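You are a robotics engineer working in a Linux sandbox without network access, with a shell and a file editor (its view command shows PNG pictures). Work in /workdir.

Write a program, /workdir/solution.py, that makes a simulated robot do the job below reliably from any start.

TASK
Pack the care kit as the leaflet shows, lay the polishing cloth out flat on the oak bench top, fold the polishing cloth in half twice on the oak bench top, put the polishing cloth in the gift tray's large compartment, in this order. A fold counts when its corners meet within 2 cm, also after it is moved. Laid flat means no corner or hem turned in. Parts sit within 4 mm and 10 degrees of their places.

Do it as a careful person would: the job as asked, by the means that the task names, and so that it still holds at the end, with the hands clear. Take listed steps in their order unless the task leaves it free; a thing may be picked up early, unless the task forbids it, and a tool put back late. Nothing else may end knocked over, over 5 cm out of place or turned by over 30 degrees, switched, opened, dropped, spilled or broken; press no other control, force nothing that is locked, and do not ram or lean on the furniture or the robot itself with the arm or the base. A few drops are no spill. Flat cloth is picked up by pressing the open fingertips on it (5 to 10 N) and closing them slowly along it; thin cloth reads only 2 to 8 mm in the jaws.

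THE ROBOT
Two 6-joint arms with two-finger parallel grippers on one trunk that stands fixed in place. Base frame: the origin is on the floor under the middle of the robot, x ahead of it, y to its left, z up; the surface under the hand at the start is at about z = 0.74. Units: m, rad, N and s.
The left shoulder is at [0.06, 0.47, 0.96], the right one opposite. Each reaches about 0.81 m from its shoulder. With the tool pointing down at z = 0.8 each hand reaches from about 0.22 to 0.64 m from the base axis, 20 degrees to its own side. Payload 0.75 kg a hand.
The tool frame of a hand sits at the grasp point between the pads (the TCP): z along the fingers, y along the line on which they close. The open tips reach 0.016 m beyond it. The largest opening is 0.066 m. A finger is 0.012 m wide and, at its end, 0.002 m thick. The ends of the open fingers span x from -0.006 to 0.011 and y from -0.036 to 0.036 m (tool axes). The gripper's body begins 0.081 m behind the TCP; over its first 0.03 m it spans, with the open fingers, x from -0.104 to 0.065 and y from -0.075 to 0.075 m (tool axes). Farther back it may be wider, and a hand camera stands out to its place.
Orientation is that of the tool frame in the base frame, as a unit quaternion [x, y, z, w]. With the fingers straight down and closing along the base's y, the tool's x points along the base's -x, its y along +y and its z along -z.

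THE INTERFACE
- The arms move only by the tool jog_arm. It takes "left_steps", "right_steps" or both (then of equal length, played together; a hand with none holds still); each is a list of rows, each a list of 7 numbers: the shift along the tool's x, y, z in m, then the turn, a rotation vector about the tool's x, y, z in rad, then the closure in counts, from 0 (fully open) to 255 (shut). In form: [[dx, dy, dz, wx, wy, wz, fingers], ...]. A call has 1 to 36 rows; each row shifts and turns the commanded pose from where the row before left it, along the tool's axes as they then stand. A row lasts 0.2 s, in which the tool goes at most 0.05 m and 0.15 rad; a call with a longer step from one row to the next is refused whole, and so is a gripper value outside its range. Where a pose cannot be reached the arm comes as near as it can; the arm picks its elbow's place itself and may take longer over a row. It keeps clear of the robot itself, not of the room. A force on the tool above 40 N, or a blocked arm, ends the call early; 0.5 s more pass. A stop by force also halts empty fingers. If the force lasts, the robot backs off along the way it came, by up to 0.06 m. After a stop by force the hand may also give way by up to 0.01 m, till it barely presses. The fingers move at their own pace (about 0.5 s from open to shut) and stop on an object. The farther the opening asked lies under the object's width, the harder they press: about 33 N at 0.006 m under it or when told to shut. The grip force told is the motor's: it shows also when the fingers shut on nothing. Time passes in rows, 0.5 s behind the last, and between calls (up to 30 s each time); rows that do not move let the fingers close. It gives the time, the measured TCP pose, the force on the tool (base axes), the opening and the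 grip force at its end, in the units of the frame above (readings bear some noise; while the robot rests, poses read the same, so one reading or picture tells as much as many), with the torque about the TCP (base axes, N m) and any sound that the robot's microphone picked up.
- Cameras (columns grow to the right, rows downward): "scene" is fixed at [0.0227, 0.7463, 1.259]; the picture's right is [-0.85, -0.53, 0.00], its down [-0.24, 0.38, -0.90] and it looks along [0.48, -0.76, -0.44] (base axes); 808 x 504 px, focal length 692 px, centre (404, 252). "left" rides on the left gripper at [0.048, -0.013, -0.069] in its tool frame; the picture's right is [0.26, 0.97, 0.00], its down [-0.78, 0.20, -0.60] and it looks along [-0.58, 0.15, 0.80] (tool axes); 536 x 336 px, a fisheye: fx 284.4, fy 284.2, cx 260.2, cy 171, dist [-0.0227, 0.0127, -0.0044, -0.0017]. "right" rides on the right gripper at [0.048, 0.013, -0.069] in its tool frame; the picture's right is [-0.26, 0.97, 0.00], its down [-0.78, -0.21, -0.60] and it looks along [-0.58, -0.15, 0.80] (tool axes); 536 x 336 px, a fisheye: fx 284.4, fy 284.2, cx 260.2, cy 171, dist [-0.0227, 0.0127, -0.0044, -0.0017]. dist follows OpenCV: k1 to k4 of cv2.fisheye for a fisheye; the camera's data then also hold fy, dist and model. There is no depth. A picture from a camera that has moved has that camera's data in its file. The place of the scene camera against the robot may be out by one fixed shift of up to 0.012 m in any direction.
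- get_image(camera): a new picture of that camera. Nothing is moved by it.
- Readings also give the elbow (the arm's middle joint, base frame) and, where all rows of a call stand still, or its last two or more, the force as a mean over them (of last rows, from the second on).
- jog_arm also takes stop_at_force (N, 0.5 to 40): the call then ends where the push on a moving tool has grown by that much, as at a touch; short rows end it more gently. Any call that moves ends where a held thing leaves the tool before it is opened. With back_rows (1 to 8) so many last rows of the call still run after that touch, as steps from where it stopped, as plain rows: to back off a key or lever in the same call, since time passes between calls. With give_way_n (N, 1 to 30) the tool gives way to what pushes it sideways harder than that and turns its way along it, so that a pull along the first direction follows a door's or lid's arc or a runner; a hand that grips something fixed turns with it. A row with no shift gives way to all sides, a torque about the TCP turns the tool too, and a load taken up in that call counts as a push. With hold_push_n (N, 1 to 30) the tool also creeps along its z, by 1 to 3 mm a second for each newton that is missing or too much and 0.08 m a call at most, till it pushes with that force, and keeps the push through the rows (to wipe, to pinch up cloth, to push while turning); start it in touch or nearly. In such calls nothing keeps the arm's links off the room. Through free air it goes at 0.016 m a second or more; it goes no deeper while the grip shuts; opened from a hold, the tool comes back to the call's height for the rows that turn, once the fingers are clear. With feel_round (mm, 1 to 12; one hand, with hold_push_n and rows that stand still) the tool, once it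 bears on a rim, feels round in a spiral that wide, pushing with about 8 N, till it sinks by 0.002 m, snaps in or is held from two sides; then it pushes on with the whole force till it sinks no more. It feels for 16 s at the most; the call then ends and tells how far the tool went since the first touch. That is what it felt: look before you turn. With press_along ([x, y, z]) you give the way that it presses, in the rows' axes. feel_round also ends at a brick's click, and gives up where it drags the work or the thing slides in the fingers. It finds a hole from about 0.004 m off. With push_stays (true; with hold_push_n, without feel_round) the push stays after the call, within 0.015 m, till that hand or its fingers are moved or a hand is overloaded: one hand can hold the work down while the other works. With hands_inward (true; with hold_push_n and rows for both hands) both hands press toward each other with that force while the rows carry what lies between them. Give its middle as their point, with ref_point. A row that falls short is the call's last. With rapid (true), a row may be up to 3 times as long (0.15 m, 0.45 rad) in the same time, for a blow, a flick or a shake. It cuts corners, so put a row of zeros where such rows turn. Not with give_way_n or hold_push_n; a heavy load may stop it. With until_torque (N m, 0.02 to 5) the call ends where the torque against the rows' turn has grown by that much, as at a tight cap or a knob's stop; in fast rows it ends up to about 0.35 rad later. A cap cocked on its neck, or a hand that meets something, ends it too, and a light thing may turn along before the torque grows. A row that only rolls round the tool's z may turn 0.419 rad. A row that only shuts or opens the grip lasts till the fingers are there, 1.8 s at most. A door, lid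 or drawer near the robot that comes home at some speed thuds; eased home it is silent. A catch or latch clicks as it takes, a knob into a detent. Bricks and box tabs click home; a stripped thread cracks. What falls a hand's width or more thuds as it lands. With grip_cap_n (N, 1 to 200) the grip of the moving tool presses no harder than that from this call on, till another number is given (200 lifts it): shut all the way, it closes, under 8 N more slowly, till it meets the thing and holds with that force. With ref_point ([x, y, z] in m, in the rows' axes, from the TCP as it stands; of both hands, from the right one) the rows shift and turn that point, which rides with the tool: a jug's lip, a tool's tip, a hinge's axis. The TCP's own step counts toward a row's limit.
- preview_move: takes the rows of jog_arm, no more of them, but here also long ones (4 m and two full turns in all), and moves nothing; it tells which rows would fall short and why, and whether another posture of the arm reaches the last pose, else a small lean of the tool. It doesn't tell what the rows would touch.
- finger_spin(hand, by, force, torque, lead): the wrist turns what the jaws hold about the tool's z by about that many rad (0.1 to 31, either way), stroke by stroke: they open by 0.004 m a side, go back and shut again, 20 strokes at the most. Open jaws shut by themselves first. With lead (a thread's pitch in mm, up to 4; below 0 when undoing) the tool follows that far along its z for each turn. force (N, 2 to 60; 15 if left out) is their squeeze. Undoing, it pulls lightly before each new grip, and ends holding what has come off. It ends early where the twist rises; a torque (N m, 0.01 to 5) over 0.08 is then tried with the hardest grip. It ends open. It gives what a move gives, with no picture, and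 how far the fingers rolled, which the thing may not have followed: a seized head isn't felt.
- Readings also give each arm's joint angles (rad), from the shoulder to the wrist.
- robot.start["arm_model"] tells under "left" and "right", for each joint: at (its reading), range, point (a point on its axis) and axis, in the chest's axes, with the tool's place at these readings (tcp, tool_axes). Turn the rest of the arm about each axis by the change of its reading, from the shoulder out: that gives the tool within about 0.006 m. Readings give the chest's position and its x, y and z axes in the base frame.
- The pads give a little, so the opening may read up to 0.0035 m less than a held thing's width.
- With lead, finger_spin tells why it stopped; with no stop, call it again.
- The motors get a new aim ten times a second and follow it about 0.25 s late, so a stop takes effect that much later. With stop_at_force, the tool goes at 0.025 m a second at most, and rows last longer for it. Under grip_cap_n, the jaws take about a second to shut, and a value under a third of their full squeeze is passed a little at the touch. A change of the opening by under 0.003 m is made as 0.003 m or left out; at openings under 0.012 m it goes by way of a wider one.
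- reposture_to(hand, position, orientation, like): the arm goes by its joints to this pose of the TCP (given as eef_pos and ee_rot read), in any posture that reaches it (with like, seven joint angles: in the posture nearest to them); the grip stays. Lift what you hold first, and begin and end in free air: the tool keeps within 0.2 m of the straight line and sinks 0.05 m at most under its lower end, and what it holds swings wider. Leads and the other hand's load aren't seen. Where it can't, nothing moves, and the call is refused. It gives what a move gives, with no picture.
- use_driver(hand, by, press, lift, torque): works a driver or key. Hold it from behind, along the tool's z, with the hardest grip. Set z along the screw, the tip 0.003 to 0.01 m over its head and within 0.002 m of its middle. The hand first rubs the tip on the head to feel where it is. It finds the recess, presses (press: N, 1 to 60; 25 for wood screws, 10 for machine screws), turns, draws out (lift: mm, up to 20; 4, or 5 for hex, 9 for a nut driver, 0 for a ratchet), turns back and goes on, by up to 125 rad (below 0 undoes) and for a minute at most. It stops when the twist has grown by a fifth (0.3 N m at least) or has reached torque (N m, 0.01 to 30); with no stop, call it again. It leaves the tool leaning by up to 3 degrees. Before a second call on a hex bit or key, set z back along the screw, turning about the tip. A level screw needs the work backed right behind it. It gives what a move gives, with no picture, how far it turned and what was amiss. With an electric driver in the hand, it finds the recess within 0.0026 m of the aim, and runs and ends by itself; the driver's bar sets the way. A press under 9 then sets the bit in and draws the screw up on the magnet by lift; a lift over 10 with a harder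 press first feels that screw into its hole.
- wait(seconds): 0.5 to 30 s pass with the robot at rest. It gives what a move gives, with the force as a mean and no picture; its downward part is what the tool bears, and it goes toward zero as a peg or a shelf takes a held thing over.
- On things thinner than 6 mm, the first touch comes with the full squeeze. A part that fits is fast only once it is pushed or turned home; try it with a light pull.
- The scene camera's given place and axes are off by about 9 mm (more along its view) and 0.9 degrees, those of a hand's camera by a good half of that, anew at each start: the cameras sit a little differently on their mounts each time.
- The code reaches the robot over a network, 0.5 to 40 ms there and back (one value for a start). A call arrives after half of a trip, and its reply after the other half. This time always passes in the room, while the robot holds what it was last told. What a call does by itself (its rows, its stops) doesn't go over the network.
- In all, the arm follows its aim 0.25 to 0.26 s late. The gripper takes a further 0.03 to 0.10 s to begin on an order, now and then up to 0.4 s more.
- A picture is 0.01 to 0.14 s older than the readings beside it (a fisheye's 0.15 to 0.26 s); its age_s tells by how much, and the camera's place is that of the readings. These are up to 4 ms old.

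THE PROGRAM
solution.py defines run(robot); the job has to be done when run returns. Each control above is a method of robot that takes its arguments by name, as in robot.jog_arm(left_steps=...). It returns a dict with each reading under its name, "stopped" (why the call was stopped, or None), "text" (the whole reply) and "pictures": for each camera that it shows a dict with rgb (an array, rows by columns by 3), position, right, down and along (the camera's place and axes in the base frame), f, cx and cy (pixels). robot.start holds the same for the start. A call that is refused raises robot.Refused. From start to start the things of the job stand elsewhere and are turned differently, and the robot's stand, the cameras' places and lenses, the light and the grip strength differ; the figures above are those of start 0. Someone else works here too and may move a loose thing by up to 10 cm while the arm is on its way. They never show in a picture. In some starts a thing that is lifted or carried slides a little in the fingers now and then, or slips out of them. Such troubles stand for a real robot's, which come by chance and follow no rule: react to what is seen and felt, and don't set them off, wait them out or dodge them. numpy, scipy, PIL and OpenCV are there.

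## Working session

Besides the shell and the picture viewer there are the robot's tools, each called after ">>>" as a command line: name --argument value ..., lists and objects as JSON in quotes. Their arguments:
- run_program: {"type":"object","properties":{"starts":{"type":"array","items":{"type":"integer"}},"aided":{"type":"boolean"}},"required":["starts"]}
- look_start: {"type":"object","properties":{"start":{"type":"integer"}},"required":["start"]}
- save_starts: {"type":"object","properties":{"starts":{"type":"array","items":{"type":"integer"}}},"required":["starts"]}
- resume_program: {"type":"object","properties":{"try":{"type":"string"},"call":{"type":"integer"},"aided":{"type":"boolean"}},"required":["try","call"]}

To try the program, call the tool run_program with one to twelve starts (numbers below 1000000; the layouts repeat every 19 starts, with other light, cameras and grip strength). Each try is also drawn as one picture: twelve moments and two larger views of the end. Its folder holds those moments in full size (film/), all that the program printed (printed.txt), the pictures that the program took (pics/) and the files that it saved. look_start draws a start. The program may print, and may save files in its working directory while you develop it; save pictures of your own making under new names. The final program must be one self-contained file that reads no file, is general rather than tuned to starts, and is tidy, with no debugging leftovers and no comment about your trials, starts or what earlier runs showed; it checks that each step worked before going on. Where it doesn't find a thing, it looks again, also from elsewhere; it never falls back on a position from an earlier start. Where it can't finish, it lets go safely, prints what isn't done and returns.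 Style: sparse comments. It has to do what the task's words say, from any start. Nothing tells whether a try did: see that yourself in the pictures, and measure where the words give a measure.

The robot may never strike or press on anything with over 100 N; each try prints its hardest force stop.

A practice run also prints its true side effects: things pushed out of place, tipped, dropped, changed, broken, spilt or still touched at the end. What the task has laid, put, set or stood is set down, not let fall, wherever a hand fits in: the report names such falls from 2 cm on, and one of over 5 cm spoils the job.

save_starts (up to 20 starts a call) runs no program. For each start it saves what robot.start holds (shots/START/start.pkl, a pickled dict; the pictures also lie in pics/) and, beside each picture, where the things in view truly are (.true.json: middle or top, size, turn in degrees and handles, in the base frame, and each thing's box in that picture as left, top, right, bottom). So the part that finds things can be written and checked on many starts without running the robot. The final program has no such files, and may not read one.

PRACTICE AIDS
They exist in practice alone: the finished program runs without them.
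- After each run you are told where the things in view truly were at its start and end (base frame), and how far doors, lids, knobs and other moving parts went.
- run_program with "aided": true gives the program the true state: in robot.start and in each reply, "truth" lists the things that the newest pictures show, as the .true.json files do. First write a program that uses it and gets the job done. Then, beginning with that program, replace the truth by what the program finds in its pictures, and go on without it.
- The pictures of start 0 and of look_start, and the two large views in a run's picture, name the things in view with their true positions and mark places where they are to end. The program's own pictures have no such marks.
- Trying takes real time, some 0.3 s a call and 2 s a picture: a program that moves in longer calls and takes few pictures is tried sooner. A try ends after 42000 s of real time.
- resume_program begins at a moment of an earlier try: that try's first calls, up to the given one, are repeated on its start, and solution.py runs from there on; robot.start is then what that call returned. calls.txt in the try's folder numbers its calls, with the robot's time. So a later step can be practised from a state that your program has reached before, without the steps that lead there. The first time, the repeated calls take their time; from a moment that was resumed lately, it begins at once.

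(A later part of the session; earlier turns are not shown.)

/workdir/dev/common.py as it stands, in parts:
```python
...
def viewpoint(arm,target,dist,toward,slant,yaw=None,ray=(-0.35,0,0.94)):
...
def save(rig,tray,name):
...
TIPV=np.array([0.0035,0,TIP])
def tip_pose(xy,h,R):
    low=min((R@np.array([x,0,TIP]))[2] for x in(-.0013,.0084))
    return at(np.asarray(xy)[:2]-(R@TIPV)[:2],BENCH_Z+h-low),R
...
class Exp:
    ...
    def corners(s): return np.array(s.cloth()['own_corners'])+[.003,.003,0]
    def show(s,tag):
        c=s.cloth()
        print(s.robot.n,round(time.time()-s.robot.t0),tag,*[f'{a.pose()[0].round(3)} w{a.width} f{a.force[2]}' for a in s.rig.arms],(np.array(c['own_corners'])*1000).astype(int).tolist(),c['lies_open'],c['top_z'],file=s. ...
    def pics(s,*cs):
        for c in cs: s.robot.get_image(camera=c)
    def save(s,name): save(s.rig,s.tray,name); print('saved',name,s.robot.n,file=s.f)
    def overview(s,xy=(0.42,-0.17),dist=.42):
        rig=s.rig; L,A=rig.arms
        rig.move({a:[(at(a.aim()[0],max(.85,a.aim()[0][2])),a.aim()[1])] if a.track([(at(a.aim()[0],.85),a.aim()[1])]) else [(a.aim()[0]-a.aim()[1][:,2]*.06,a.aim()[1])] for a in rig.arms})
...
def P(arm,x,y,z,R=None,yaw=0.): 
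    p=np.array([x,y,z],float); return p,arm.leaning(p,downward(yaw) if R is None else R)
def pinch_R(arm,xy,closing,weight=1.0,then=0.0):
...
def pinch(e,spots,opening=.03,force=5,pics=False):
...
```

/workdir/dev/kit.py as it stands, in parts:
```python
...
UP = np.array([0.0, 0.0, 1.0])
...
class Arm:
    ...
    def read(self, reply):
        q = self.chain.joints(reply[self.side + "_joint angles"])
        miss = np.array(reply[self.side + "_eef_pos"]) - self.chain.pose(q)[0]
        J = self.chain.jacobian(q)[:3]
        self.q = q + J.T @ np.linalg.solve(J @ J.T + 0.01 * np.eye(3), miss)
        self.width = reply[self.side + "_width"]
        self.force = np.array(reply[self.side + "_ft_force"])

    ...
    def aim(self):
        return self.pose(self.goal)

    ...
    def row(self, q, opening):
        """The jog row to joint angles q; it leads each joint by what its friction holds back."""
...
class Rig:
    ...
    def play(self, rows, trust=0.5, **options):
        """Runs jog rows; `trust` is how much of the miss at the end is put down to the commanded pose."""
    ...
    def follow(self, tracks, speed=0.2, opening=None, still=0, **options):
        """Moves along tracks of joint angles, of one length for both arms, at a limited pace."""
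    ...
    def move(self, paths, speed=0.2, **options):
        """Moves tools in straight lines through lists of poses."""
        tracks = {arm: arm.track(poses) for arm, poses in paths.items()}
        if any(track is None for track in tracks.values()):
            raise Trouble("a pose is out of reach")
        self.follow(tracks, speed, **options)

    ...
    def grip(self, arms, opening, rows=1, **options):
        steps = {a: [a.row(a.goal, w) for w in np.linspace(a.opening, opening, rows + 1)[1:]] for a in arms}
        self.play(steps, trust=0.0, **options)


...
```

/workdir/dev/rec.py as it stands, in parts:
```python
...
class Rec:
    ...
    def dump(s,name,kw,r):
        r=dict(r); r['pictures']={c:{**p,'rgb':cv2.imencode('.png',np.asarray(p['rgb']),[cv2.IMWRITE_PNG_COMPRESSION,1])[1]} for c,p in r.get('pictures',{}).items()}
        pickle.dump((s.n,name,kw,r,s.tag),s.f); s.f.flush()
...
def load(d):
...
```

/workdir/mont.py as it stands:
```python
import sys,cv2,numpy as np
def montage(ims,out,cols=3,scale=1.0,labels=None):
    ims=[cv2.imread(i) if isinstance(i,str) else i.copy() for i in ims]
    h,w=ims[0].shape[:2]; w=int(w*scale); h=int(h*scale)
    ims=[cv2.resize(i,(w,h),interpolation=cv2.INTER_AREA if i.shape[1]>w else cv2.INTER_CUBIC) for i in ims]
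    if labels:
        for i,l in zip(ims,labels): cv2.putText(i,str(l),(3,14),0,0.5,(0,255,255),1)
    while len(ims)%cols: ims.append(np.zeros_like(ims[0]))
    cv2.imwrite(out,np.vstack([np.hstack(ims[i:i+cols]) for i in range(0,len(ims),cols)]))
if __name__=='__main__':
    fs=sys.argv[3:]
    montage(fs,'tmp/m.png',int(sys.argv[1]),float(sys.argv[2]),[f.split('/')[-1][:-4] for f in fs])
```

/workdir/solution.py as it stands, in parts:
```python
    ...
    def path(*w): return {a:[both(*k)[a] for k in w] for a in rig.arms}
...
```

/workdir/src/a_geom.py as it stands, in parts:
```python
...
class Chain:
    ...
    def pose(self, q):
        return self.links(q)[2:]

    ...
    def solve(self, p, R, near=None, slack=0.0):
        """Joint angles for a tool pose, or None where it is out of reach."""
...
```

```bash
cd /workdir && cat dev/rec.py dev/off.py dev/common.py dev/dry.py solution.py build.py last.sh
```

```text
import pickle,time,cv2,numpy as np
class Rec:
    """dev proxy: logs every call"""
    def __init__(s,robot):
        s.r=robot; s.start=robot.start; s.Refused=robot.Refused; s.n=0; s.tag=''
        s.f=open('log.pkl','wb'); s.dump('start',{},robot.start); s.truth=robot.start.get('truth'); s.t0=time.time()
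    def dump(s,name,kw,r):
        r=dict(r); r['pictures']={c:{**p,'rgb':cv2.imencode('.png',np.asarray(p['rgb']),[cv2.IMWRITE_PNG_COMPRESSION,1])[1]} for c,p in r.get('pictures',{}).items()}
        pickle.dump((s.n,name,kw,r,s.tag),s.f); s.f.flush()
    def __getattr__(s,name):
        fn=getattr(s.r,name)
        def call(**kw):
            s.n+=1
            r=fn(**kw)
            if r.get('truth'): s.truth=r['truth']
            s.dump(name,kw,r); return r
        return call
def load(d):
    out=[]
    with open(d+'/log.pkl','rb') as f:
        while True:
            try: x=pickle.load(f)
            except Exception: break
            for p in x[3]['pictures'].values(): p['rgb']=cv2.imdecode(p['rgb'],1)
            out.append(x)
    return out
import sys,pickle,time,glob,json; sys.path[:0]=['/workdir/dev','/workdir']
from kit import *
from rec import load
from mont import montage
np.set_printoptions(precision=4,suppress=True,linewidth=200)
def replay(d):
    L=load(d); st=L[0][3]; arms={s:Arm(st,s) for s in('left','right')}; V=[]
    for n,name,kw,r,tag in L:
        if 'left_eef_pos' in r:
            for a in arms.values(): a.read(r)
        if name=='get_image' and kw['camera']!='scene':
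            a=arms[kw['camera']]; v=View(r['pictures'][a.side],a.lens,a); v.n=n; v.truth=r.get('truth'); v.tag=tag; V.append(v)
    return L,arms,V
def bgr(v): return v.rgb[...,::-1].clip(0,255).astype(np.uint8).copy()
import sys,time,pickle,os; sys.path[:0]=['/workdir/dev']
from kit import *
from rec import Rec
np.set_printoptions(precision=4,suppress=True,linewidth=200)
def viewpoint(arm,target,dist,toward,slant,yaw=None,ray=(-0.35,0,0.94)):
    best=None
    for relax in (0,.15,.3,.45,.6):
        v=unit(heading(toward)*math.sin(slant)-UP*math.cos(slant)+relax*unit(at(target-arm.chain.shoulder,0)))
        for y in np.arange(-3,3.1,.25):
            R=downward(y); R=swing(R@unit(ray),v)@R
            p=arm.facing(target,dist,R,ray); q=arm.solve(p,R,None,0.005)
            if q is None or abs(q[3])>1.4 or p[2]<0.85: continue
            c=relax*8+(np.abs(q-arm.goal).max() if yaw is None else 2*abs(wrap(y-yaw)))
            if best is None or c<best[0]: best=(c,q)
    return best[1]
def quickcal(rig):
    T=np.array([0.43,0.085,0.76]); views=[]
    for arm in rig.arms:
        s=arm.outward; o=rig.other(arm)
        rig.follow({o:[o.solve(np.array([.33,-.36*s,1.02]),downward(0))]})
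        for dist,tw,sl,yaw in((.36,0,.35,0),(.24,0,.5,-.3*s),(.22,-1.2*s,.6,-1.2*s),(.33,-1.2*s,.2,-1.7*s),(.25,.5*s,.45,.6*s)):
            rig.follow({arm:[viewpoint(arm,T,dist,tw,sl,yaw)]},still=1); views.append(rig.look(arm))
    fing={a:match_fingers(a,[v for v in views if v.arm is a]) for a in rig.arms}
    for v in views: v.update()
    tray=Tray.find(views[:2]+views[5:7]); q=calibrate(tray,views,fing,(25,12,6,3))
    return tray,q
def save(rig,tray,name):
    if not os.environ.get('DRY'): pickle.dump(([a.__dict__ for a in rig.arms],tray.place),open('/workdir/tmp/'+name+'.pkl','wb'))
def restore(rig,name):
    ds,pl=pickle.load(open('/workdir/tmp/'+name+'.pkl','rb'))
    for a,d in zip(rig.arms,ds): a.__dict__.update({k:v for k,v in d.items() if k not in('chain','lens')})
    return Tray(pl)
TIPV=np.array([0.0035,0,TIP])
def tip_pose(xy,h,R):
    low=min((R@np.array([x,0,TIP]))[2] for x in(-.0013,.0084))
    return at(np.asarray(xy)[:2]-(R@TIPV)[:2],BENCH_Z+h-low),R
def press(rig,arm,opening,rows,force=5):
    R=arm.aim()[1]
    rig.grip([arm],opening,rows,hold_push_n=force,press_along=(R.T@-UP).tolist())
    arm.goal=arm.q.copy(); p,R=arm.chain.pose(arm.q+arm.lead); arm.command=p-0.003*UP,R
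class Exp:
    def __init__(s,robot,state=None):
        s.robot=Rec(robot); s.f=open('log.txt','w',buffering=1)
        if state:
            st=pickle.load(open('/workdir/shots/0/start.pkl','rb')); s.robot.start={**st,**{k:v for k,v in robot.start.items() if k!='pictures'}}
        s.rig=Rig(s.robot)
        if state: s.tray=restore(s.rig,state); s.pics('scene')
    def cloth(s): return [t for t in s.robot.truth if t['name']=='polishing cloth'][0]
    def corners(s): return np.array(s.cloth()['own_corners'])+[.003,.003,0]
    def show(s,tag):
        c=s.cloth()
        print(s.robot.n,round(time.time()-s.robot.t0),tag,*[f'{a.pose()[0].round(3)} w{a.width} f{a.force[2]}' for a in s.rig.arms],(np.array(c['own_corners'])*1000).astype(int).tolist(),c['lies_open'],c['top_z'],file=s.f)
    def pics(s,*cs):
        for c in cs: s.robot.get_image(camera=c)
    def save(s,name): save(s.rig,s.tray,name); print('saved',name,s.robot.n,file=s.f)
    def overview(s,xy=(0.42,-0.17),dist=.42):
        rig=s.rig; L,A=rig.arms
        rig.move({a:[(at(a.aim()[0],max(.85,a.aim()[0][2])),a.aim()[1])] if a.track([(at(a.aim()[0],.85),a.aim()[1])]) else [(a.aim()[0]-a.aim()[1][:,2]*.06,a.aim()[1])] for a in rig.arms})
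        rig.follow({L:[L.solve(np.array([.3,.2,1.05]),downward(-.8))],A:[viewpoint(A,at(xy,.74),dist,0.5,0.1,0.,(-.45,-.05,.89))]},opening=OPEN,still=1); s.pics('right')
def guarded(fn):
    def run(robot):
        try: fn(robot)
        except Exception as ex:
            import traceback
            print('EXC',repr(ex),[(f.name,f.lineno) for f in traceback.extract_tb(ex.__traceback__)][1:])
    return run
def P(arm,x,y,z,R=None,yaw=0.): 
    p=np.array([x,y,z],float); return p,arm.leaning(p,downward(yaw) if R is None else R)
def pinch_R(arm,xy,closing,weight=1.0,then=0.0):
    best=None
    for yaw in np.arange(-math.pi,math.pi,math.pi/24)+closing:
        off=abs(wrap(2*(yaw+math.pi/2-closing)))/2
        for lean in sorted(np.arange(-.96,.97,.06),key=abs):
            R=downward(yaw,lean); q=arm.solve(*tip_pose(xy,0,R),None,.012)
            if q is not None and abs(q[5]-then)<2.7:
                c=weight*off+abs(lean)+.05*abs(q[5]-then/2)
                if best is None or c<best[0]: best=(c,R)
                break
    return best[1]
def pinch(e,spots,opening=.03,force=5,pics=False):
    rig=e.rig
    rig.follow({a:[a.solve(*tip_pose(xy,.08,R))] for a,(xy,R) in spots.items()},opening=opening)
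    rig.move({a:[tip_pose(xy,.012,R)] for a,(xy,R) in spots.items()},.1,trust=1)
    rig.move({a:[tip_pose(xy,.001,R)] for a,(xy,R) in spots.items()},.04,trust=0)
    if pics: e.pics(*[a.side for a in spots])
    for a in spots:
        R=a.aim()[1]
        rows=[a.row(a.goal,w) for w in [opening]*4+list(np.linspace(opening,0,6)[1:])]
        rig.play({a:rows},trust=0,hold_push_n=force,press_along=(R.T@-UP).tolist())
        a.goal=a.q.copy(); p,R=a.chain.pose(a.q+a.lead); a.command=p-0.003*UP,R
    if pics: e.pics(*[a.side for a in spots])
"""dry run of an experiment: python dev/dry.py TRY CALL  (kinematics only, pictures/truth frozen)"""
import sys,os,pickle,runpy,copy; sys.path[:0]=['/workdir/dev']
from kit import *
from rec import load
class Dry:
    class Refused(Exception): pass
    def __init__(s,d,n):
        st=pickle.load(open('/workdir/shots/0/start.pkl','rb')); s.r=dict(st); s.pics=dict(st['pictures'])
        for k,name,kw,r,tag in load('/workdir/runs/'+d):
            if k<=n: s.r.update(r); s.pics.update(r['pictures'])
        s.r['pictures']=s.pics; s.r['stopped']=None; s.start=dict(s.r)
        s.ch={a:Chain(st['arm_model'][a],np.array([0,0,.96])) for a in('left','right')}
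        s.cmd={a:c.pose(c.joints(s.r[a+'_joint angles'])) for a,c in s.ch.items()}; s.t=0
    def jog_arm(s,**kw):
        import gc
        for a in [o for o in gc.get_objects() if type(o).__name__=='Arm']:
            if a.side+'_steps' in kw:
                q=np.zeros(7); q[Chain.USED]=a.goal*a.chain.sign
                s.r[a.side+'_joint angles']=q.tolist(); s.r[a.side+'_eef_pos']=a.chain.pose(a.goal)[0].tolist(); s.r[a.side+'_width']=max(a.opening,.003); n=len(kw[a.side+'_steps'])
        s.t+=n*.2+.5; return dict(s.r)
    def wait(s,**kw): return dict(s.r)
    get_image=wait
r=Dry(sys.argv[1],int(sys.argv[2]) if len(sys.argv)>2 else 9999); os.makedirs('/workdir/tmp/dry',exist_ok=True); os.chdir('/workdir/tmp/dry'); os.environ['DRY']='1'
runpy.run_path('/workdir/solution.py')['run'](r); print('dry time',round(r.t))
import sys; sys.path[:0]=['/workdir/dev']
from common import *
@guarded
def run(robot):
    e=Exp(robot,'flat'); rig=e.rig; L,A=rig.arms
    def take():
        C=e.corners()
        gl=C[0]+[.018,-.018,0]; gr=C[1]+[.018,.018,0]
        Rl=pinch_R(L,gl,math.pi/4); Rr=pinch_R(A,gr,-math.pi/4)
        rig.follow({A:[A.solve(*tip_pose(gr,.1,Rr))]})
        pinch(e,{L:(gl,Rl),A:(gr,Rr)}); e.show('pinched')
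        return gl,gr
    take()
    def both(x,z,h): return {L:P(L,x,-.178+h,z,yaw=-.8),A:P(A,x,-.178-h,z,yaw=.8)}
    def path(*w): return {a:[both(*k)[a] for k in w] for a in rig.arms}
    rig.move(path((.31,.86,.112),(.42,1.07,.115),(.55,1.06,.117)),.15,still=2); e.pics('scene'); e.show('far')
    rig.move(path((.53,.99,.117),(.36,.81,.117),(.30,.772,.117),(.29,.76,.117)),.12); e.show('laid')
    rig.grip(rig.arms,.035,3)
    e.overview((.41,-.17)); e.show('flat'); e.save('flat2')
    C=e.corners()
    gl,gr=take(); e.save('held')
    tl=C[3]+[-.018,-.018,0]; tr=C[2]+[-.018,.018,0]
    def arc(a,g,t,yaw,fs): return [P(a,*(g+(t-g)*f)[:2],.756+h,yaw=yaw) for f,h in fs]
    fs=((.1,.05),(.3,.10),(.5,.11),(.7,.09),(.9,.05),(1,.02))
    rig.move({L:arc(L,gl,tl,-.8,fs),A:arc(A,gr,tr,.8,fs)},.1,trust=1); e.pics('scene','left','right'); e.show('over')
    rig.grip(rig.arms,.04,3); e.pics('left','right')
    e.overview((.48,-.17),.32); e.show('fold1'); e.save('fold1')
import glob
src=''.join(open(f).read() for f in sorted(glob.glob('/workdir/src/[a-z]_*.py')))
open('/workdir/dev/kit.py','w').write(src)
d=$(ls -d runs/* | tail -1); echo $d; cat $d/log.txt; tail -1 $d/calls.txt; python3 mont.py $1 $2 $(ls $d/pics/*.png | tail -n $3)
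```

View /workdir/start0/pics/000_scene.png

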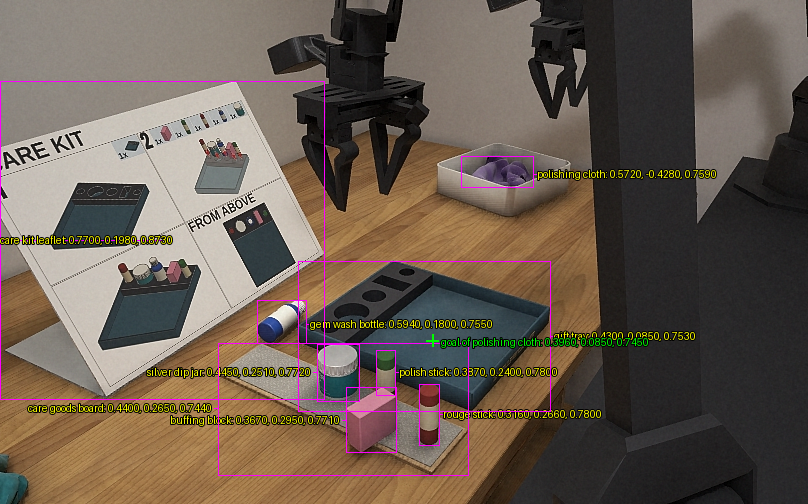

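```bash
cd /workdir && ls runs/010_start0 runs/010_start0/pics runs/010_start0/film runs/011_start0/pics; cat runs/010_start0/log.txt; cat runs/011_start0/log.txt; cat runs/011_start0/printed.txt | tail -30; python3 - <<'E'
import json,glob
d=json.load(open(glob.glob('shots/0/**/*scene*.true.json',recursive=True)[0]))
print(json.dumps(d)[:5000])
E
```

```text
runs/010_start0:
calls.txt
film
film.png
log.pkl
log.txt
pics
printed.txt
solution.py

runs/010_start0/film:
00_59s.png
01_68s.png
02_73s.png
03_73s.png
04_78s.png
05_84s.png
06_89s.png
07_93s.png
08_95s.png
09_95s.png
10_115s.png
11_120s.png

runs/010_start0/pics:
058_right.json
058_right.png
059_scene.json
059_scene.png
065_left.json
065_left.png
066_right.json
066_right.png
070_left.json
070_left.png
071_right.json
071_right.png
075_scene.json
075_scene.png
076_left.json
076_left.png
078_scene.json
078_scene.png
080_left.json
080_left.png
081_right.json
081_right.png
084_left.json
084_left.png
085_right.json
085_right.png
088_right.json
088_right.png

runs/011_start0/pics:
091_right.json
091_right.png
092_scene.json
092_scene.png
11 26 pinched [ 0.465 -0.08   0.763] w0.0023 f9.7 [ 0.287 -0.141  0.759] w0.0016 f9.8 [[463, -67, 741], [238, -140, 759], [461, -182, 741], [531, -122, 752]] 0.47 0.775
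15 43 up [ 0.42  -0.071  1.041] w0.0022 f-8.4 [ 0.419 -0.271  1.038] w0.0016 f-5.8 [[394, -76, 1022], [381, -307, 1033], [389, -284, 754], [473, -35, 812]] 0.16 1.034
17 50 far [ 0.55  -0.064  1.01 ] w0.0022 f0.3 [ 0.551 -0.278  1.009] w0.0016 f-7.7 [[529, -73, 987], [511, -315, 1000], [498, -271, 741], [618, -40, 792]] 0.16 1.007
20 63 laid [ 0.292 -0.067  0.765] w0.0022 f4.5 [ 0.292 -0.274  0.764] w0.0016 f5.7 [[262, -65, 756], [267, -314, 763], [472, -299, 741], [529, -50, 751]] 0.88 0.763
26 99 flat [0.298 0.201 1.053] w0.066 f3.4 [ 0.397 -0.194  1.009] w0.066 f-6.1 [[258, -56, 746], [268, -326, 748], [472, -298, 741], [525, -48, 751]] 0.92 0.761
saved flat 26
7 45 pinched [ 0.281 -0.077  0.761] w0.0022 f9.8 [ 0.292 -0.302  0.759] w0.0038 f9.9 [[262, -59, 759], [271, -326, 742], [472, -298, 741], [515, -44, 751]] 0.86 0.76
EXC Stopped('stopped in row 3 (right hand): the held thing left the tool; the commanded pose is now the measured one') [('run', 16), ('move', 491), ('follow', 484), ('play', 462)]
{"time_s": 0.0, "things": [{"name": "silver dip jar", "centre": [0.445, 0.251, 0.772], "size": [0.044, 0.044, 0.048], "yaw": 136.0, "tilt": 0, "foot_top_z": [0.748, 0.796], "box": [317, 344, 359, 401]}, {"name": "gem wash bottle", "centre": [0.594, 0.18, 0.755], "size": [0.03, 0.03, 0.076], "yaw": -173.0, "tilt": 90, "foot_top_z": [0.738, 0.772], "box": [257, 300, 306, 343]}, {"name": "rouge stick", "centre": [0.316, 0.266, 0.78], "size": [0.02, 0.02, 0.064], "yaw": 77.0, "tilt": 0, "foot_top_z": [0.748, 0.812], "box": [419, 384, 439, 445]}, {"name": "polish stick", "centre": [0.387, 0.24, 0.78], "size": [0.02, 0.02, 0.064], "yaw": 2.0, "tilt": 0, "foot_top_z": [0.748, 0.812], "box": [376, 350, 395, 395]}, {"name": "buffing block", "centre": [0.367, 0.295, 0.771], "size":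 [0.022, 0.05, 0.046], "yaw": 167.0, "tilt": 0, "foot_top_z": [0.748, 0.794], "box": [346, 387, 396, 452]}, {"name": "polishing cloth", "centre": [0.572, -0.428, 0.759], "corners": [[0.464, -0.491, 0.745], [0.63, -0.525, 0.757], [0.676, -0.353, 0.781], [0.496, -0.334, 0.745]], "top_z": 0.784, "own_corners": [[0.676, -0.353, 0.781], [0.496, -0.334, 0.745], [0.464, -0.491, 0.745], [0.646, -0.5, 0.747]], "lies_open": 0.4, "box": [461, 156, 533, 187]}, {"name": "oak bench top", "top": [0.645, 0.085, 0.74], "size": [1.42, 0.78], "yaw": -90.0}, {"name": "gift tray's large compartment", "top": [0.396, 0.085, 0.745], "size": [0.21, 0.175], "yaw": -90.0}, {"name": "care goods board", "centre": [0.44, 0.265, 0.744], "size": [0.075, 0.3, 0.008], "yaw": -90.0, "tilt": 0, "foot_top_z": [0.74, 0.748], "box": [218, 343, 468, 475]}, {"name": "gift tray", "centre": [0.43, 0.085, 0.753], "size": [0.22, 0.254, 0.026], "yaw": -90.0, "tilt": 0, "foot_top_z": [0.74, 0.766], "box": [298, 261, 550, 411]}, {"name": "care kit leaflet", "centre": [0.77, 0.198, 0.873], "size": [0.42, 0.193, 0.265], "yaw": -87.0, "tilt": 0, "foot_top_z": [0.74, 1.005], "box": [0, 81, 324, 399]}]}
```

View /workdir/runs/010_start0/film.png

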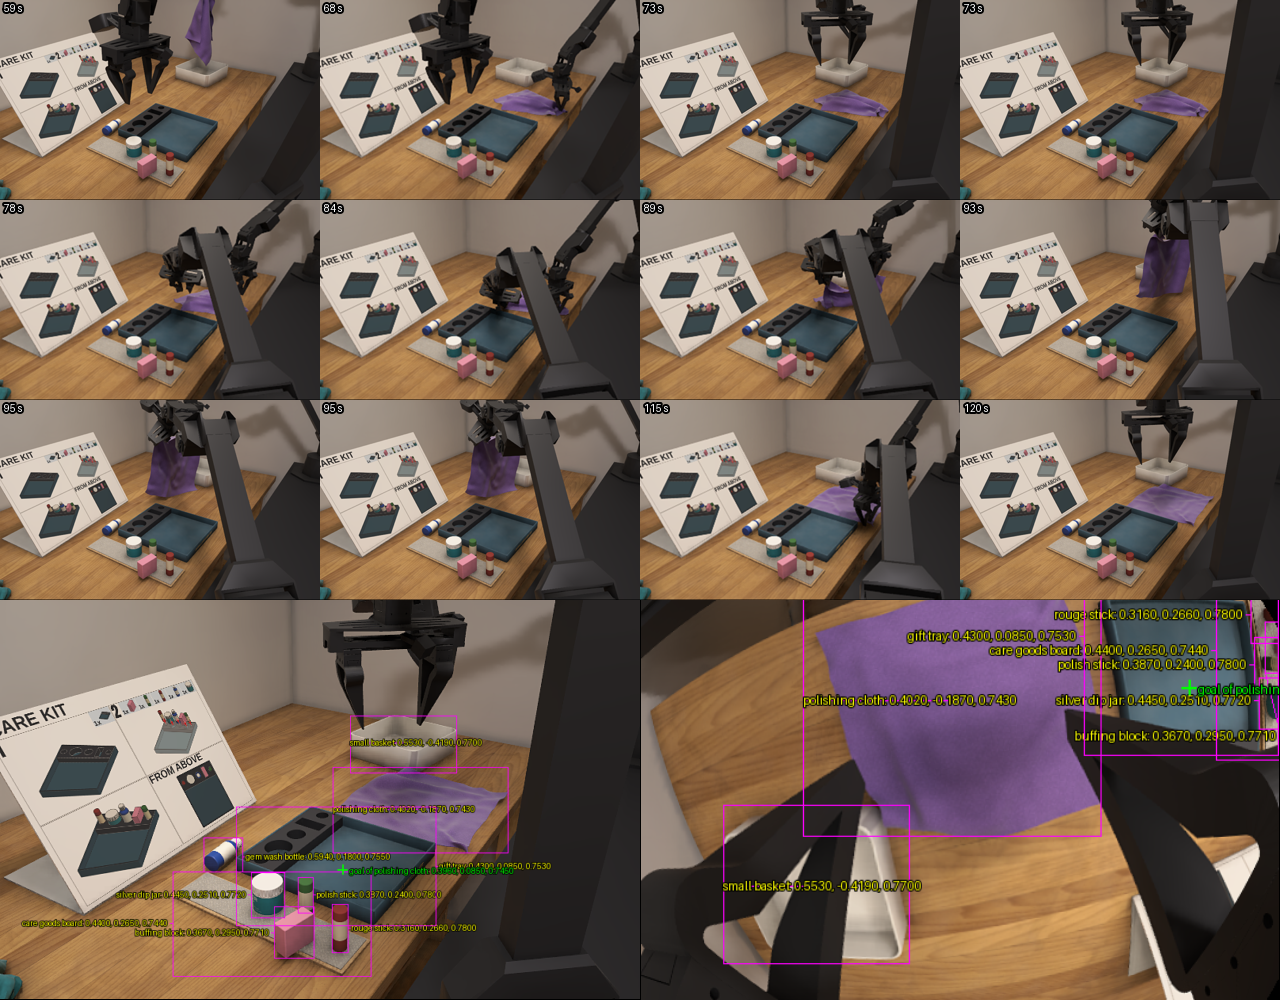

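```bash
cd /workdir && python3 mont.py 3 0.9 runs/010_start0/pics/058_right.png runs/010_start0/pics/065_left.png runs/010_start0/pics/066_right.png runs/010_start0/pics/070_left.png runs/010_start0/pics/071_right.png runs/010_start0/pics/088_right.png; cat runs/011_start0/calls.txt | tail -12
```

```text
68 115.4 s get_image
69 116.9 s jog_arm
70 119.9 s jog_arm
71 119.9 s get_image
72 120.1 s get_image
73 122.7 s jog_arm
74 125.4 s jog_arm
75 127.1 s jog_arm
76 128.0 s jog_arm
77 131.5 s jog_arm
78 139.5 s jog_arm
79 141.1 s jog_arm
```

View /workdir/tmp/m.png

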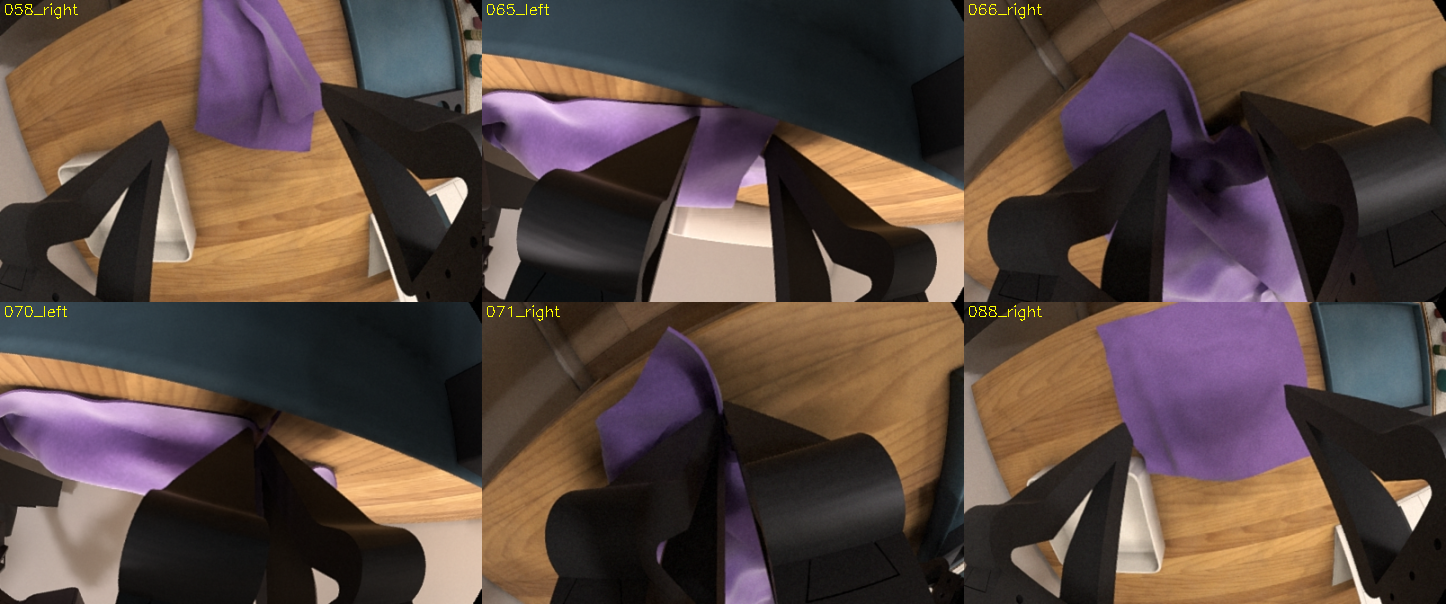

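```bash
cd /workdir && python3 - <<'E'
import sys; sys.path[:0]=['dev']
from rec import load
for n,name,kw,r,tag in load('runs/011_start0')[5:]:
    print(n,name,{k:(v if 'steps' not in k else len(v)) for k,v in kw.items()}); 
    print(r['text'][:900] if n>=7 else r['text'][:300]); print()
E
```

```text
5 jog_arm {'left_steps': 2, 'right_steps': 2}
clock: 128.0
left_eef_pos: [0.2778, -0.0734, 0.7604]
left_ee_rot: [0.354, 0.934, -0.021, -0.029]
left_ft_force: [-9.0, 21.4, 10.3]
left_ft_torque: [0.12, 0.16, -0.05]
left_width: 0.0299
left_grasp_force: 0.1
left_joint angles: [1.166, 1.131, 0.0, 0.688, 0.072, 1.335, 0.422]
left_elbow: [0.1772, 0.19

6 jog_arm {'left_steps': 9, 'hold_push_n': 5, 'press_along': [5.327845017984712e-05, -0.00012085825774727817, 0.9999999912773441]}
clock: 131.5
left_eef_pos: [0.2777, -0.0763, 0.7604]
left_ee_rot: [0.355, 0.934, -0.025, -0.026]
left_ft_force: [-0.6, 1.7, 9.7]
left_mean force: [-3.05, 7.7, 9.71]
left_ft_torque: [0.03, -0.07, 0.02]
left_width: 0.0022
left_grasp_force: 33.1
left_joint angles: [1.166, 1.133, 0.0, 0.686, 0.075, 1.32

7 jog_arm {'right_steps': 9, 'hold_push_n': 5, 'press_along': [-4.567303987213434e-06, 2.3500543053263235e-05, 0.9999999997134321]}
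clock: 139.5
left_eef_pos: [0.2777, -0.0764, 0.7604]
left_ee_rot: [0.355, 0.934, -0.025, -0.026]
left_ft_force: [-0.7, 2.0, 9.8]
left_mean force: [-0.94, 1.73, 9.72]
left_ft_torque: [0.08, -0.06, -0.02]
left_width: 0.0022
left_grasp_force: 33.3
left_joint angles: [1.166, 1.133, 0.0, 0.686, 0.075, 1.325, 0.421]
left_elbow: [0.1768, 0.197, 1.033]
right_eef_pos: [0.2868, -0.3094, 0.7583]
right_ee_rot: [-0.37, 0.929, 0.005, -0.019]
right_ft_force: [-4.0, -2.4, 9.9]
right_mean force: [-4.18, -2.61, 11.18]
right_ft_torque: [0.1, -0.24, 0.07]
right_width: 0.0038
right_grasp_force: 4.4
right_joint angles: [0.604, 0.319, 0.0, 2.358, 0.037, 0.499, -0.185]
right_elbow: [0.1841, -0.384, 1.2259]
right joints allow a turn about the tool's z of: [3.142, -2.793]
chest position: [-0.0001, 0.0001, 0.96]
chest axes: [[1.0, 0.0, 0.0002], [0.0, 1.0, -0.0002], [-0.0002, 0.0002, 1.0]]

8 jog_arm {'left_steps': 21, 'right_steps': 21}
clock: 141.1
left_eef_pos: [0.2889, -0.0658, 0.7969]
left_ee_rot: [0.362, 0.931, -0.02, -0.03]
left_ft_force: [-7.6, 18.5, -0.8]
left_ft_torque: [-0.34, -0.09, 0.01]
left_width: 0.0022
left_grasp_force: 32.5
left_joint angles: [1.143, 1.061, 0.0, 0.703, 0.072, 1.391, 0.386]
left_elbow: [0.1809, 0.2052, 1.0539]
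right_eef_pos: [0.298, -0.3026, 0.8078]
right_ee_rot: [-0.375, 0.927, 0.007, -0.019]
right_ft_force: [3.9, 2.2, 0.5]
right_ft_torque: [-0.19, 0.34, -0.02]
right_width: 0.0
right_grasp_force: 25.7
right_joint angles: [0.597, 0.183, 0.0, 2.295, 0.033, 0.698, -0.199]
right_elbow: [0.154, -0.4059, 1.2441]
left joints allow a turn about the tool's z of: [3.316, -2.618]
right joints allow a turn about the tool's z of: [3.142, -2.793]
chest position: [0.0001, -0.0, 0.96]
chest axes: [[1.0, 0.0, 0.0], [0.0, 1.0, 0.0], [0.0, 0.0, 1.0]]
stopped in row 3 (right hand): the held thing left the 
```

```bash
cd /workdir && python3 - <<'E'
s=open('dev/common.py').read()
i=s.index('def pinch(e,')
s=s[:i]+'''def pinch(e,spots,opening=.03,force=5,pics=(),n=5,hover=.08):
    rig=e.rig
    rig.follow({a:[a.solve(*tip_pose(xy,hover,R))] for a,(xy,R) in spots.items()},opening=opening)
    rig.move({a:[tip_pose(xy,.014,R)] for a,(xy,R) in spots.items()},.1,trust=1)
    rig.move({a:[tip_pose(xy,.002,R)] for a,(xy,R) in spots.items()},.04,trust=0)
    e.pics(*pics)
    for a in spots:
        R=a.aim()[1]; t0=e.robot.clock; z0=a.pose()[0][2]
        rows=[a.row(a.goal,w) for w in [opening]*3+list(np.linspace(opening,0,n+1)[1:])+[0,0]]
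        rig.play({a:rows},trust=0,hold_push_n=force,press_along=(R.T@-UP).tolist())
        print('  pinch',a.side,'t %.1f dz %.4f'%(e.robot.clock-t0,a.pose()[0][2]-z0),'w',a.width,'g',e.robot.last[a.side+'_grasp_force'],'f',a.force,file=e.f)
        a.goal=a.q.copy(); p,R=a.chain.pose(a.q+a.lead); a.command=p-0.003*UP,R
    e.pics(*pics)
def tip(a): p,R=a.pose(); return p+R@TIPV
def soft(fn,*a,**k):
    try: fn(*a,**k)
    except Stopped as s: print('stopped',str(s)[:80])
'''
s=s.replace("{a.pose()[0].round(3)} w","{(tip(a)*1000).astype(int)} w").replace("(np.array(c['own_corners'])*1000)","(s.corners()*1000)")
open('dev/common.py','w').write(s)
s=open('dev/rec.py').read()
s=s.replace("            s.dump(name,kw,r); return r","            if 'clock' in r: s.clock=r['clock']; s.last=r\n            s.dump(name,kw,r); return r").replace("s.n=0;","s.n=0; s.clock=0;")
open('dev/rec.py','w').write(s)
E
cat > solution.py <<'E'
import sys; sys.path[:0]=['/workdir/dev']
from common import *
@guarded
def run(robot):
    e=Exp(robot,'flat'); rig=e.rig; L,A=rig.arms
    rig.follow({L:[viewpoint(L,np.array([.40,-.2,.75]),.26,-1.5,1.0,-1.5)]},still=1)
    C=e.corners(); m=C.mean(0)
    for name,xy,cl,op,f in(('c30',m,0,.03,5),('c45',m+[0,.03,0],0,.045,5),('c20',m+[-.02,-.03,0],0,.02,5),('d30',m+[.03,0,0],.8,.03,5),('e30',m+[-.03,0,0],-.8,.03,2)):
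        R=pinch_R(A,xy,cl)
        pinch(e,{A:(xy,R)},op,f,hover=.05); e.show(name)
        soft(rig.move,{A:[tip_pose(xy,.03,R)]},.1); e.pics('left'); e.show('up')
        soft(rig.move,{A:[tip_pose(xy,.005,R)]},.1); rig.grip([A],op,2)
        soft(rig.move,{A:[tip_pose(xy,.05,R)]},.1)
    e.pics('left')
E
python3 dev/dry.py 010_start0
```

```text
dry time 59
```

>>> resume_program --try "010_start0" --call 71 --aided true

```text
start 0: the program ran to its end; ended at 139 s after 14 calls; force stops 1, the hardest at 40 N; side effects: none; picture: runs/012_start0/film.png
truly, at the start (base frame, m): silver dip jar middle [0.445, 0.251, 0.772], turned 136.0 degrees; gem wash bottle middle [0.594, 0.18, 0.755], turned -173.0 degrees; rouge stick middle [0.316, 0.266, 0.78], turned 77.0 degrees; polish stick middle [0.387, 0.24, 0.78], turned 2.0 degrees; buffing block middle [0.367, 0.295, 0.771], turned 167.0 degrees; polishing cloth middle [0.572, -0.428, 0.759], its own corners [[0.676, -0.353, 0.781], [0.496, -0.334, 0.745], [0.464, -0.491, 0.745], [0.646, -0.5, 0.747]], 40% lying open; oak bench top top [0.645, 0.085, 0.74], turned -90.0 degrees; gift tray's large compartment top [0.396, 0.085, 0.745], turned -90.0 degrees; care goods board middle [0.44, 0.265, 0.744], turned -90.0 degrees; gift tray middle [0.43, 0.085, 0.753], turned -90.0 degrees; care kit leaflet middle [0.77, 0.198, 0.873], turned -87.0 degrees
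truly, at the end (base frame, m): silver dip jar middle [0.445, 0.251, 0.772], turned 136.0 degrees; gem wash bottle middle [0.594, 0.18, 0.755], turned -173.0 degrees; rouge stick middle [0.316, 0.266, 0.78], turned 77.0 degrees; polish stick middle [0.387, 0.24, 0.78], turned 2.0 degrees; buffing block middle [0.367, 0.295, 0.771], turned 167.0 degrees; polishing cloth middle [0.394, -0.182, 0.745], its own corners [[0.253, -0.057, 0.75], [0.278, -0.311, 0.746], [0.465, -0.297, 0.741], [0.512, -0.052, 0.751]], 84% lying open; oak bench top top [0.645, 0.085, 0.74], turned -90.0 degrees; gift tray's large compartment top [0.396, 0.085, 0.745], turned -90.0 degrees; gift tray middle [0.43, 0.085, 0.753], turned -90.0 degrees; care goods board middle [0.44, 0.265, 0.744], turned -90.0 degrees; small basket middle [0.553, -0.419, 0.77], turned -98.0 degrees; care kit leaflet middle [0.77, 0.198, 0.873], turned -87.0 degrees
EXC Stopped('stopped in row 2 (right hand): the force on the tool passed its limit at 40 N (the readings are from after the stop) (hand on the other arm); the commanded pose is now the measured one') [('run', 10), ('pinch', 84), ('move', 491), ('follow', 484), ('play', 462)]
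```

```bash
cd /workdir && sh last.sh 3 0.9 6
```

```text
runs/012_start0
  pinch right t 2.7 dz -0.0001 w 0.002 g 31.2 f [ 3.4 -2.9 10. ]
6 13 c30 [414 -65 836] w0.066 f-2.2 [ 384 -182  743] w0.002 f10.0 [[261, -63, 753], [280, -305, 748], [472, -295, 741], [520, -47, 751]] 0.83 0.763
8 16 up [412 -67 838] w0.066 f-1.2 [ 380 -179  766] w0.002 f-9.5 [[262, -62, 752], [282, -304, 748], [469, -294, 741], [515, -51, 751]] 0.79 0.775
85 138.9 s jog_arm
```

View /workdir/tmp/m.png

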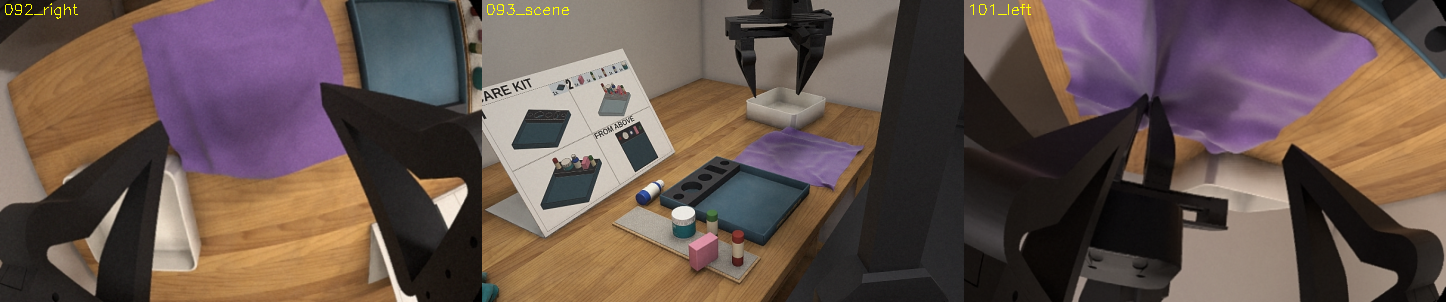

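```bash
cd /workdir && cat > solution.py <<'E'
import sys; sys.path[:0]=['/workdir/dev']
from common import *
@guarded
def run(robot):
    e=Exp(robot,'flat'); rig=e.rig; L,A=rig.arms
    C=e.corners()
    gl=C[0]+[.022,-.022,0]; gr=C[1]+[.022,.024,0]
    Rl=pinch_R(L,gl,math.pi/4); Rr=pinch_R(A,gr,-math.pi/4)
    rig.follow({A:[A.solve(*tip_pose(gr,.1,Rr))]})
    pinch(e,{L:(gl,Rl),A:(gr,Rr)},pics=('left','right')); e.show('pinched')
    def both(x,z,h): return {L:P(L,x,-.172+h,z,yaw=-.8),A:P(A,x,-.172-h,z,yaw=.8)}
    def path(*w): return {a:[both(*k)[a] for k in w] for a in rig.arms}
    rig.move(path((.31,.86,.112),(.42,1.07,.113),(.57,1.06,.114)),.15,still=2); e.pics('scene'); e.show('far')
    rig.move(path((.56,.99,.114),(.39,.81,.114),(.33,.772,.114),(.32,.76,.114)),.12); e.show('laid')
    rig.grip(rig.arms,.035,3)
    e.overview((.39,-.17)); e.show('flat'); e.save('flat2')
E
python3 dev/dry.py 010_start0
```

```text
dry time 28
```

>>> resume_program --try "010_start0" --call 71 --aided true

```text
start 0: the program ran to its end; ended at 156 s after 18 calls; force stops 0; side effects: none; picture: runs/013_start0/film.png
truly, at the start (base frame, m): silver dip jar middle [0.445, 0.251, 0.772], turned 136.0 degrees; gem wash bottle middle [0.594, 0.18, 0.755], turned -173.0 degrees; rouge stick middle [0.316, 0.266, 0.78], turned 77.0 degrees; polish stick middle [0.387, 0.24, 0.78], turned 2.0 degrees; buffing block middle [0.367, 0.295, 0.771], turned 167.0 degrees; polishing cloth middle [0.572, -0.428, 0.759], its own corners [[0.676, -0.353, 0.781], [0.496, -0.334, 0.745], [0.464, -0.491, 0.745], [0.646, -0.5, 0.747]], 40% lying open; oak bench top top [0.645, 0.085, 0.74], turned -90.0 degrees; gift tray's large compartment top [0.396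, 0.085, 0.745], turned -90.0 degrees; care goods board middle [0.44, 0.265, 0.744], turned -90.0 degrees; gift tray middle [0.43, 0.085, 0.753], turned -90.0 degrees; care kit leaflet middle [0.77, 0.198, 0.873], turned -87.0 degrees
truly, at the end (base frame, m): silver dip jar middle [0.445, 0.251, 0.772], turned 136.0 degrees; gem wash bottle middle [0.594, 0.18, 0.755], turned -173.0 degrees; rouge stick middle [0.316, 0.266, 0.78], turned 77.0 degrees; polish stick middle [0.387, 0.24, 0.78], turned 2.0 degrees; buffing block middle [0.367, 0.295, 0.771], turned 167.0 degrees; polishing cloth middle [0.476, -0.099, 0.752], its own corners [[0.293, -0.039, 0.753], [0.537, -0.092, 0.745], [0.562, -0.156, 0.741], [0.553, -0.026, 0.749]], 38% lying open; oak bench top top [0.645, 0.085, 0.74], turned -90.0 degrees; gift tray's large compartment top [0.396, 0.085, 0.745], turned -90.0 degrees; care goods board middle [0.44, 0.265, 0.744], turned -90.0 degrees; gift tray middle [0.43, 0.085, 0.753], turned -90.0 degrees; small basket middle [0.553, -0.419, 0.77], turned -98.0 degrees
```

```bash
cd /workdir && sh last.sh 3 0.9 6
```

```text
runs/013_start0
  pinch left t 8.4 dz -0.0000 w 0.0032 g 4.8 f [-2.7  7.8 10.7]
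  pinch right t 3.1 dz 0.0000 w 0.0 g 25.6 f [-3.8 -2.8 11.2]
11 45 pinched [282 -79 745] w0.0032 f8.9 [ 292 -299  743] w0.0 f11.2 [[267, -56, 761], [267, -316, 748], [474, -295, 741], [518, -43, 751]] 0.86 0.761
13 59 far [ 582  -65 1039] w0.003 f-4.1 [ 573 -289 1042] w0.0 f-11.4 [[565, -44, 1024], [628, -80, 839], [607, -148, 741], [561, -16, 853]] 0.16 1.059
14 75 laid [320 -55 745] w0.0031 f7.5 [ 319 -287  743] w0.0 f5.9 [[304, -34, 762], [539, -88, 747], [565, -153, 741], [556, -23, 749]] 0.37 0.774
18 86 flat [ 294  204 1035] w0.066 f2.6 [ 361 -190 1054] w0.066 f-8.5 [[296, -36, 753], [540, -89, 745], [565, -153, 741], [556, -23, 749]] 0.38 0.774
saved flat2 18
89 155.8 s get_image
```

View /workdir/tmp/m.png

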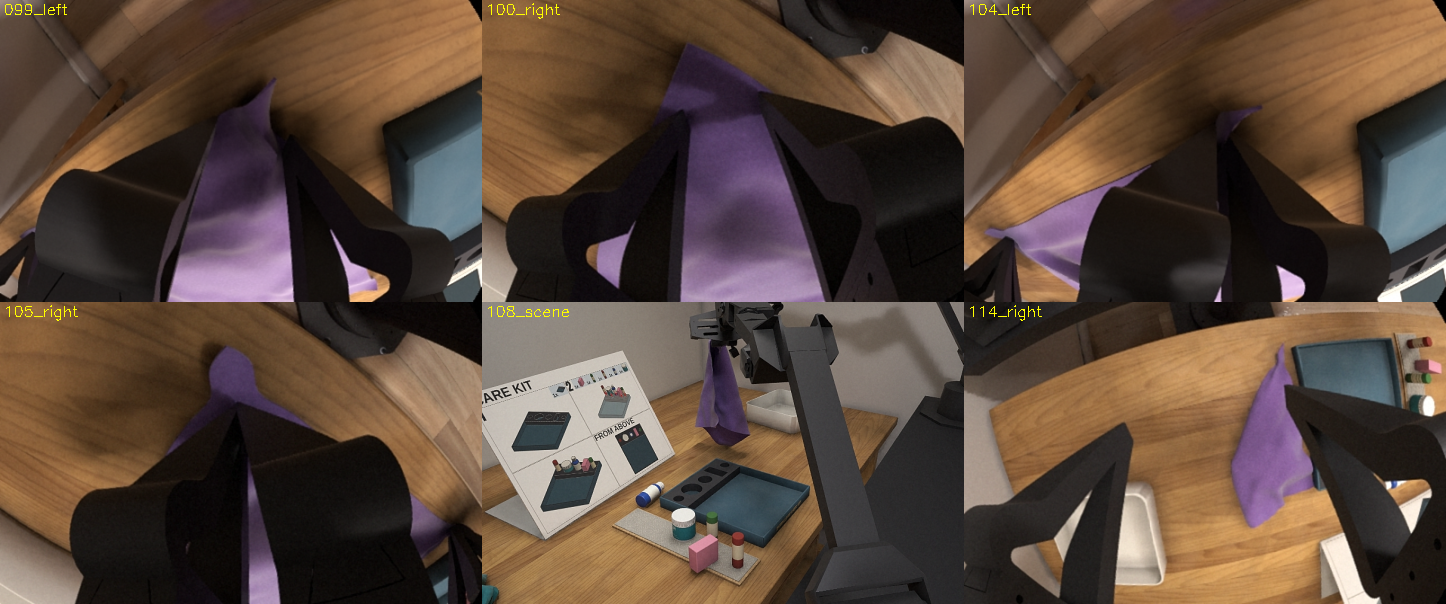

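```bash
cd /workdir && cat > solution.py <<'E'
import sys; sys.path[:0]=['/workdir/dev']
from common import *
@guarded
def run(robot):
    e=Exp(robot,'flat'); rig=e.rig; L,A=rig.arms
    for k in range(3):
        C=e.corners()
        gl=C[0]+[.018,-.018,0]; gr=C[1]+[.018,.018,0]
        S={L:(gl,pinch_R(L,gl,math.pi/4)),A:(gr,pinch_R(A,gr,-math.pi/4))}
        if k==0: rig.follow({A:[A.solve(*tip_pose(gr,.1,S[A][1]))]})
        S={a:s for a,s in S.items() if k==0 or a.width<.0008}
        if S: pinch(e,S,.06,pics=('left','right'),n=8); e.show('pinched')
    def both(x,z,h): return {L:P(L,x,-.172+h,z,yaw=-.8),A:P(A,x,-.172-h,z,yaw=.8)}
    def path(*w): return {a:[both(*k)[a] for k in w] for a in rig.arms}
    rig.move(path((.31,.86,.112),(.42,1.07,.115),(.57,1.06,.116)),.15,still=2); e.pics('scene'); e.show('far')
    rig.move(path((.56,.99,.116),(.39,.81,.116),(.33,.772,.116),(.32,.76,.116)),.12); e.show('laid')
    rig.grip(rig.arms,.035,3)
    e.overview((.39,-.17)); e.show('flat'); e.save('flat2')
E
python3 dev/dry.py 010_start0
```

```text
dry time 29
```

>>> resume_program --try "010_start0" --call 71 --aided true

```text
start 0: the program ran to its end; ended at 151 s after 18 calls; force stops 0; side effects: none; picture: runs/014_start0/film.png
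truly, at the start (base frame, m): silver dip jar middle [0.445, 0.251, 0.772], turned 136.0 degrees; gem wash bottle middle [0.594, 0.18, 0.755], turned -173.0 degrees; rouge stick middle [0.316, 0.266, 0.78], turned 77.0 degrees; polish stick middle [0.387, 0.24, 0.78], turned 2.0 degrees; buffing block middle [0.367, 0.295, 0.771], turned 167.0 degrees; polishing cloth middle [0.572, -0.428, 0.759], its own corners [[0.676, -0.353, 0.781], [0.496, -0.334, 0.745], [0.464, -0.491, 0.745], [0.646, -0.5, 0.747]], 40% lying open; oak bench top top [0.645, 0.085, 0.74], turned -90.0 degrees; gift tray's large compartment top [0.396, 0.085, 0.745], turned -90.0 degrees; care goods board middle [0.44, 0.265, 0.744], turned -90.0 degrees; gift tray middle [0.43, 0.085, 0.753], turned -90.0 degrees; care kit leaflet middle [0.77, 0.198, 0.873], turned -87.0 degrees
truly, at the end (base frame, m): silver dip jar middle [0.445, 0.251, 0.772], turned 136.0 degrees; gem wash bottle middle [0.594, 0.18, 0.755], turned -173.0 degrees; rouge stick middle [0.316, 0.266, 0.78], turned 77.0 degrees; polish stick middle [0.387, 0.24, 0.78], turned 2.0 degrees; buffing block middle [0.367, 0.295, 0.771], turned 167.0 degrees; polishing cloth middle [0.441, -0.172, 0.743], its own corners [[0.311, -0.028, 0.744], [0.297, -0.299, 0.746], [0.531, -0.304, 0.741], [0.569, -0.039, 0.751]], 93% lying open; oak bench top top [0.645, 0.085, 0.74], turned -90.0 degrees; gift tray's large compartment top [0.396, 0.085, 0.745], turned -90.0 degrees; care goods board middle [0.44, 0.265, 0.744], turned -90.0 degrees; gift tray middle [0.43, 0.085, 0.753], turned -90.0 degrees; small basket middle [0.553, -0.419, 0.77], turned -98.0 degrees
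```

```bash
cd /workdir && sh last.sh 3 0.9 6
```

```text
runs/014_start0
  pinch left t 3.6 dz -0.0003 w 0.002 g 33.5 f [-11.5  25.9  11.1]
  pinch right t 3.9 dz -0.0000 w 0.0016 g 33.0 f [-4.3 -8.1  8.7]
11 25 pinched [275 -73 743] w0.002 f9.7 [ 289 -307  741] w0.0016 f8.7 [[261, -55, 743], [283, -309, 756], [475, -295, 741], [526, -44, 751]] 0.87 0.76
13 42 far [ 582  -64 1048] w0.002 f-0.4 [ 571 -286 1044] w0.0016 f-11.1 [[575, -57, 1027], [563, -293, 1057], [579, -265, 796], [612, -4, 855]] 0.17 1.07
14 56 laid [319 -52 744] w0.002 f4.4 [ 318 -287  744] w0.0016 f5.6 [[306, -37, 743], [312, -289, 758], [534, -301, 741], [572, -36, 751]] 0.91 0.758
18 63 flat [ 295  204 1037] w0.066 f1.9 [ 362 -190 1053] w0.066 f-9.2 [[314, -25, 744], [300, -296, 746], [534, -301, 741], [572, -36, 751]] 0.93 0.757
saved flat2 18
89 150.7 s get_image
```

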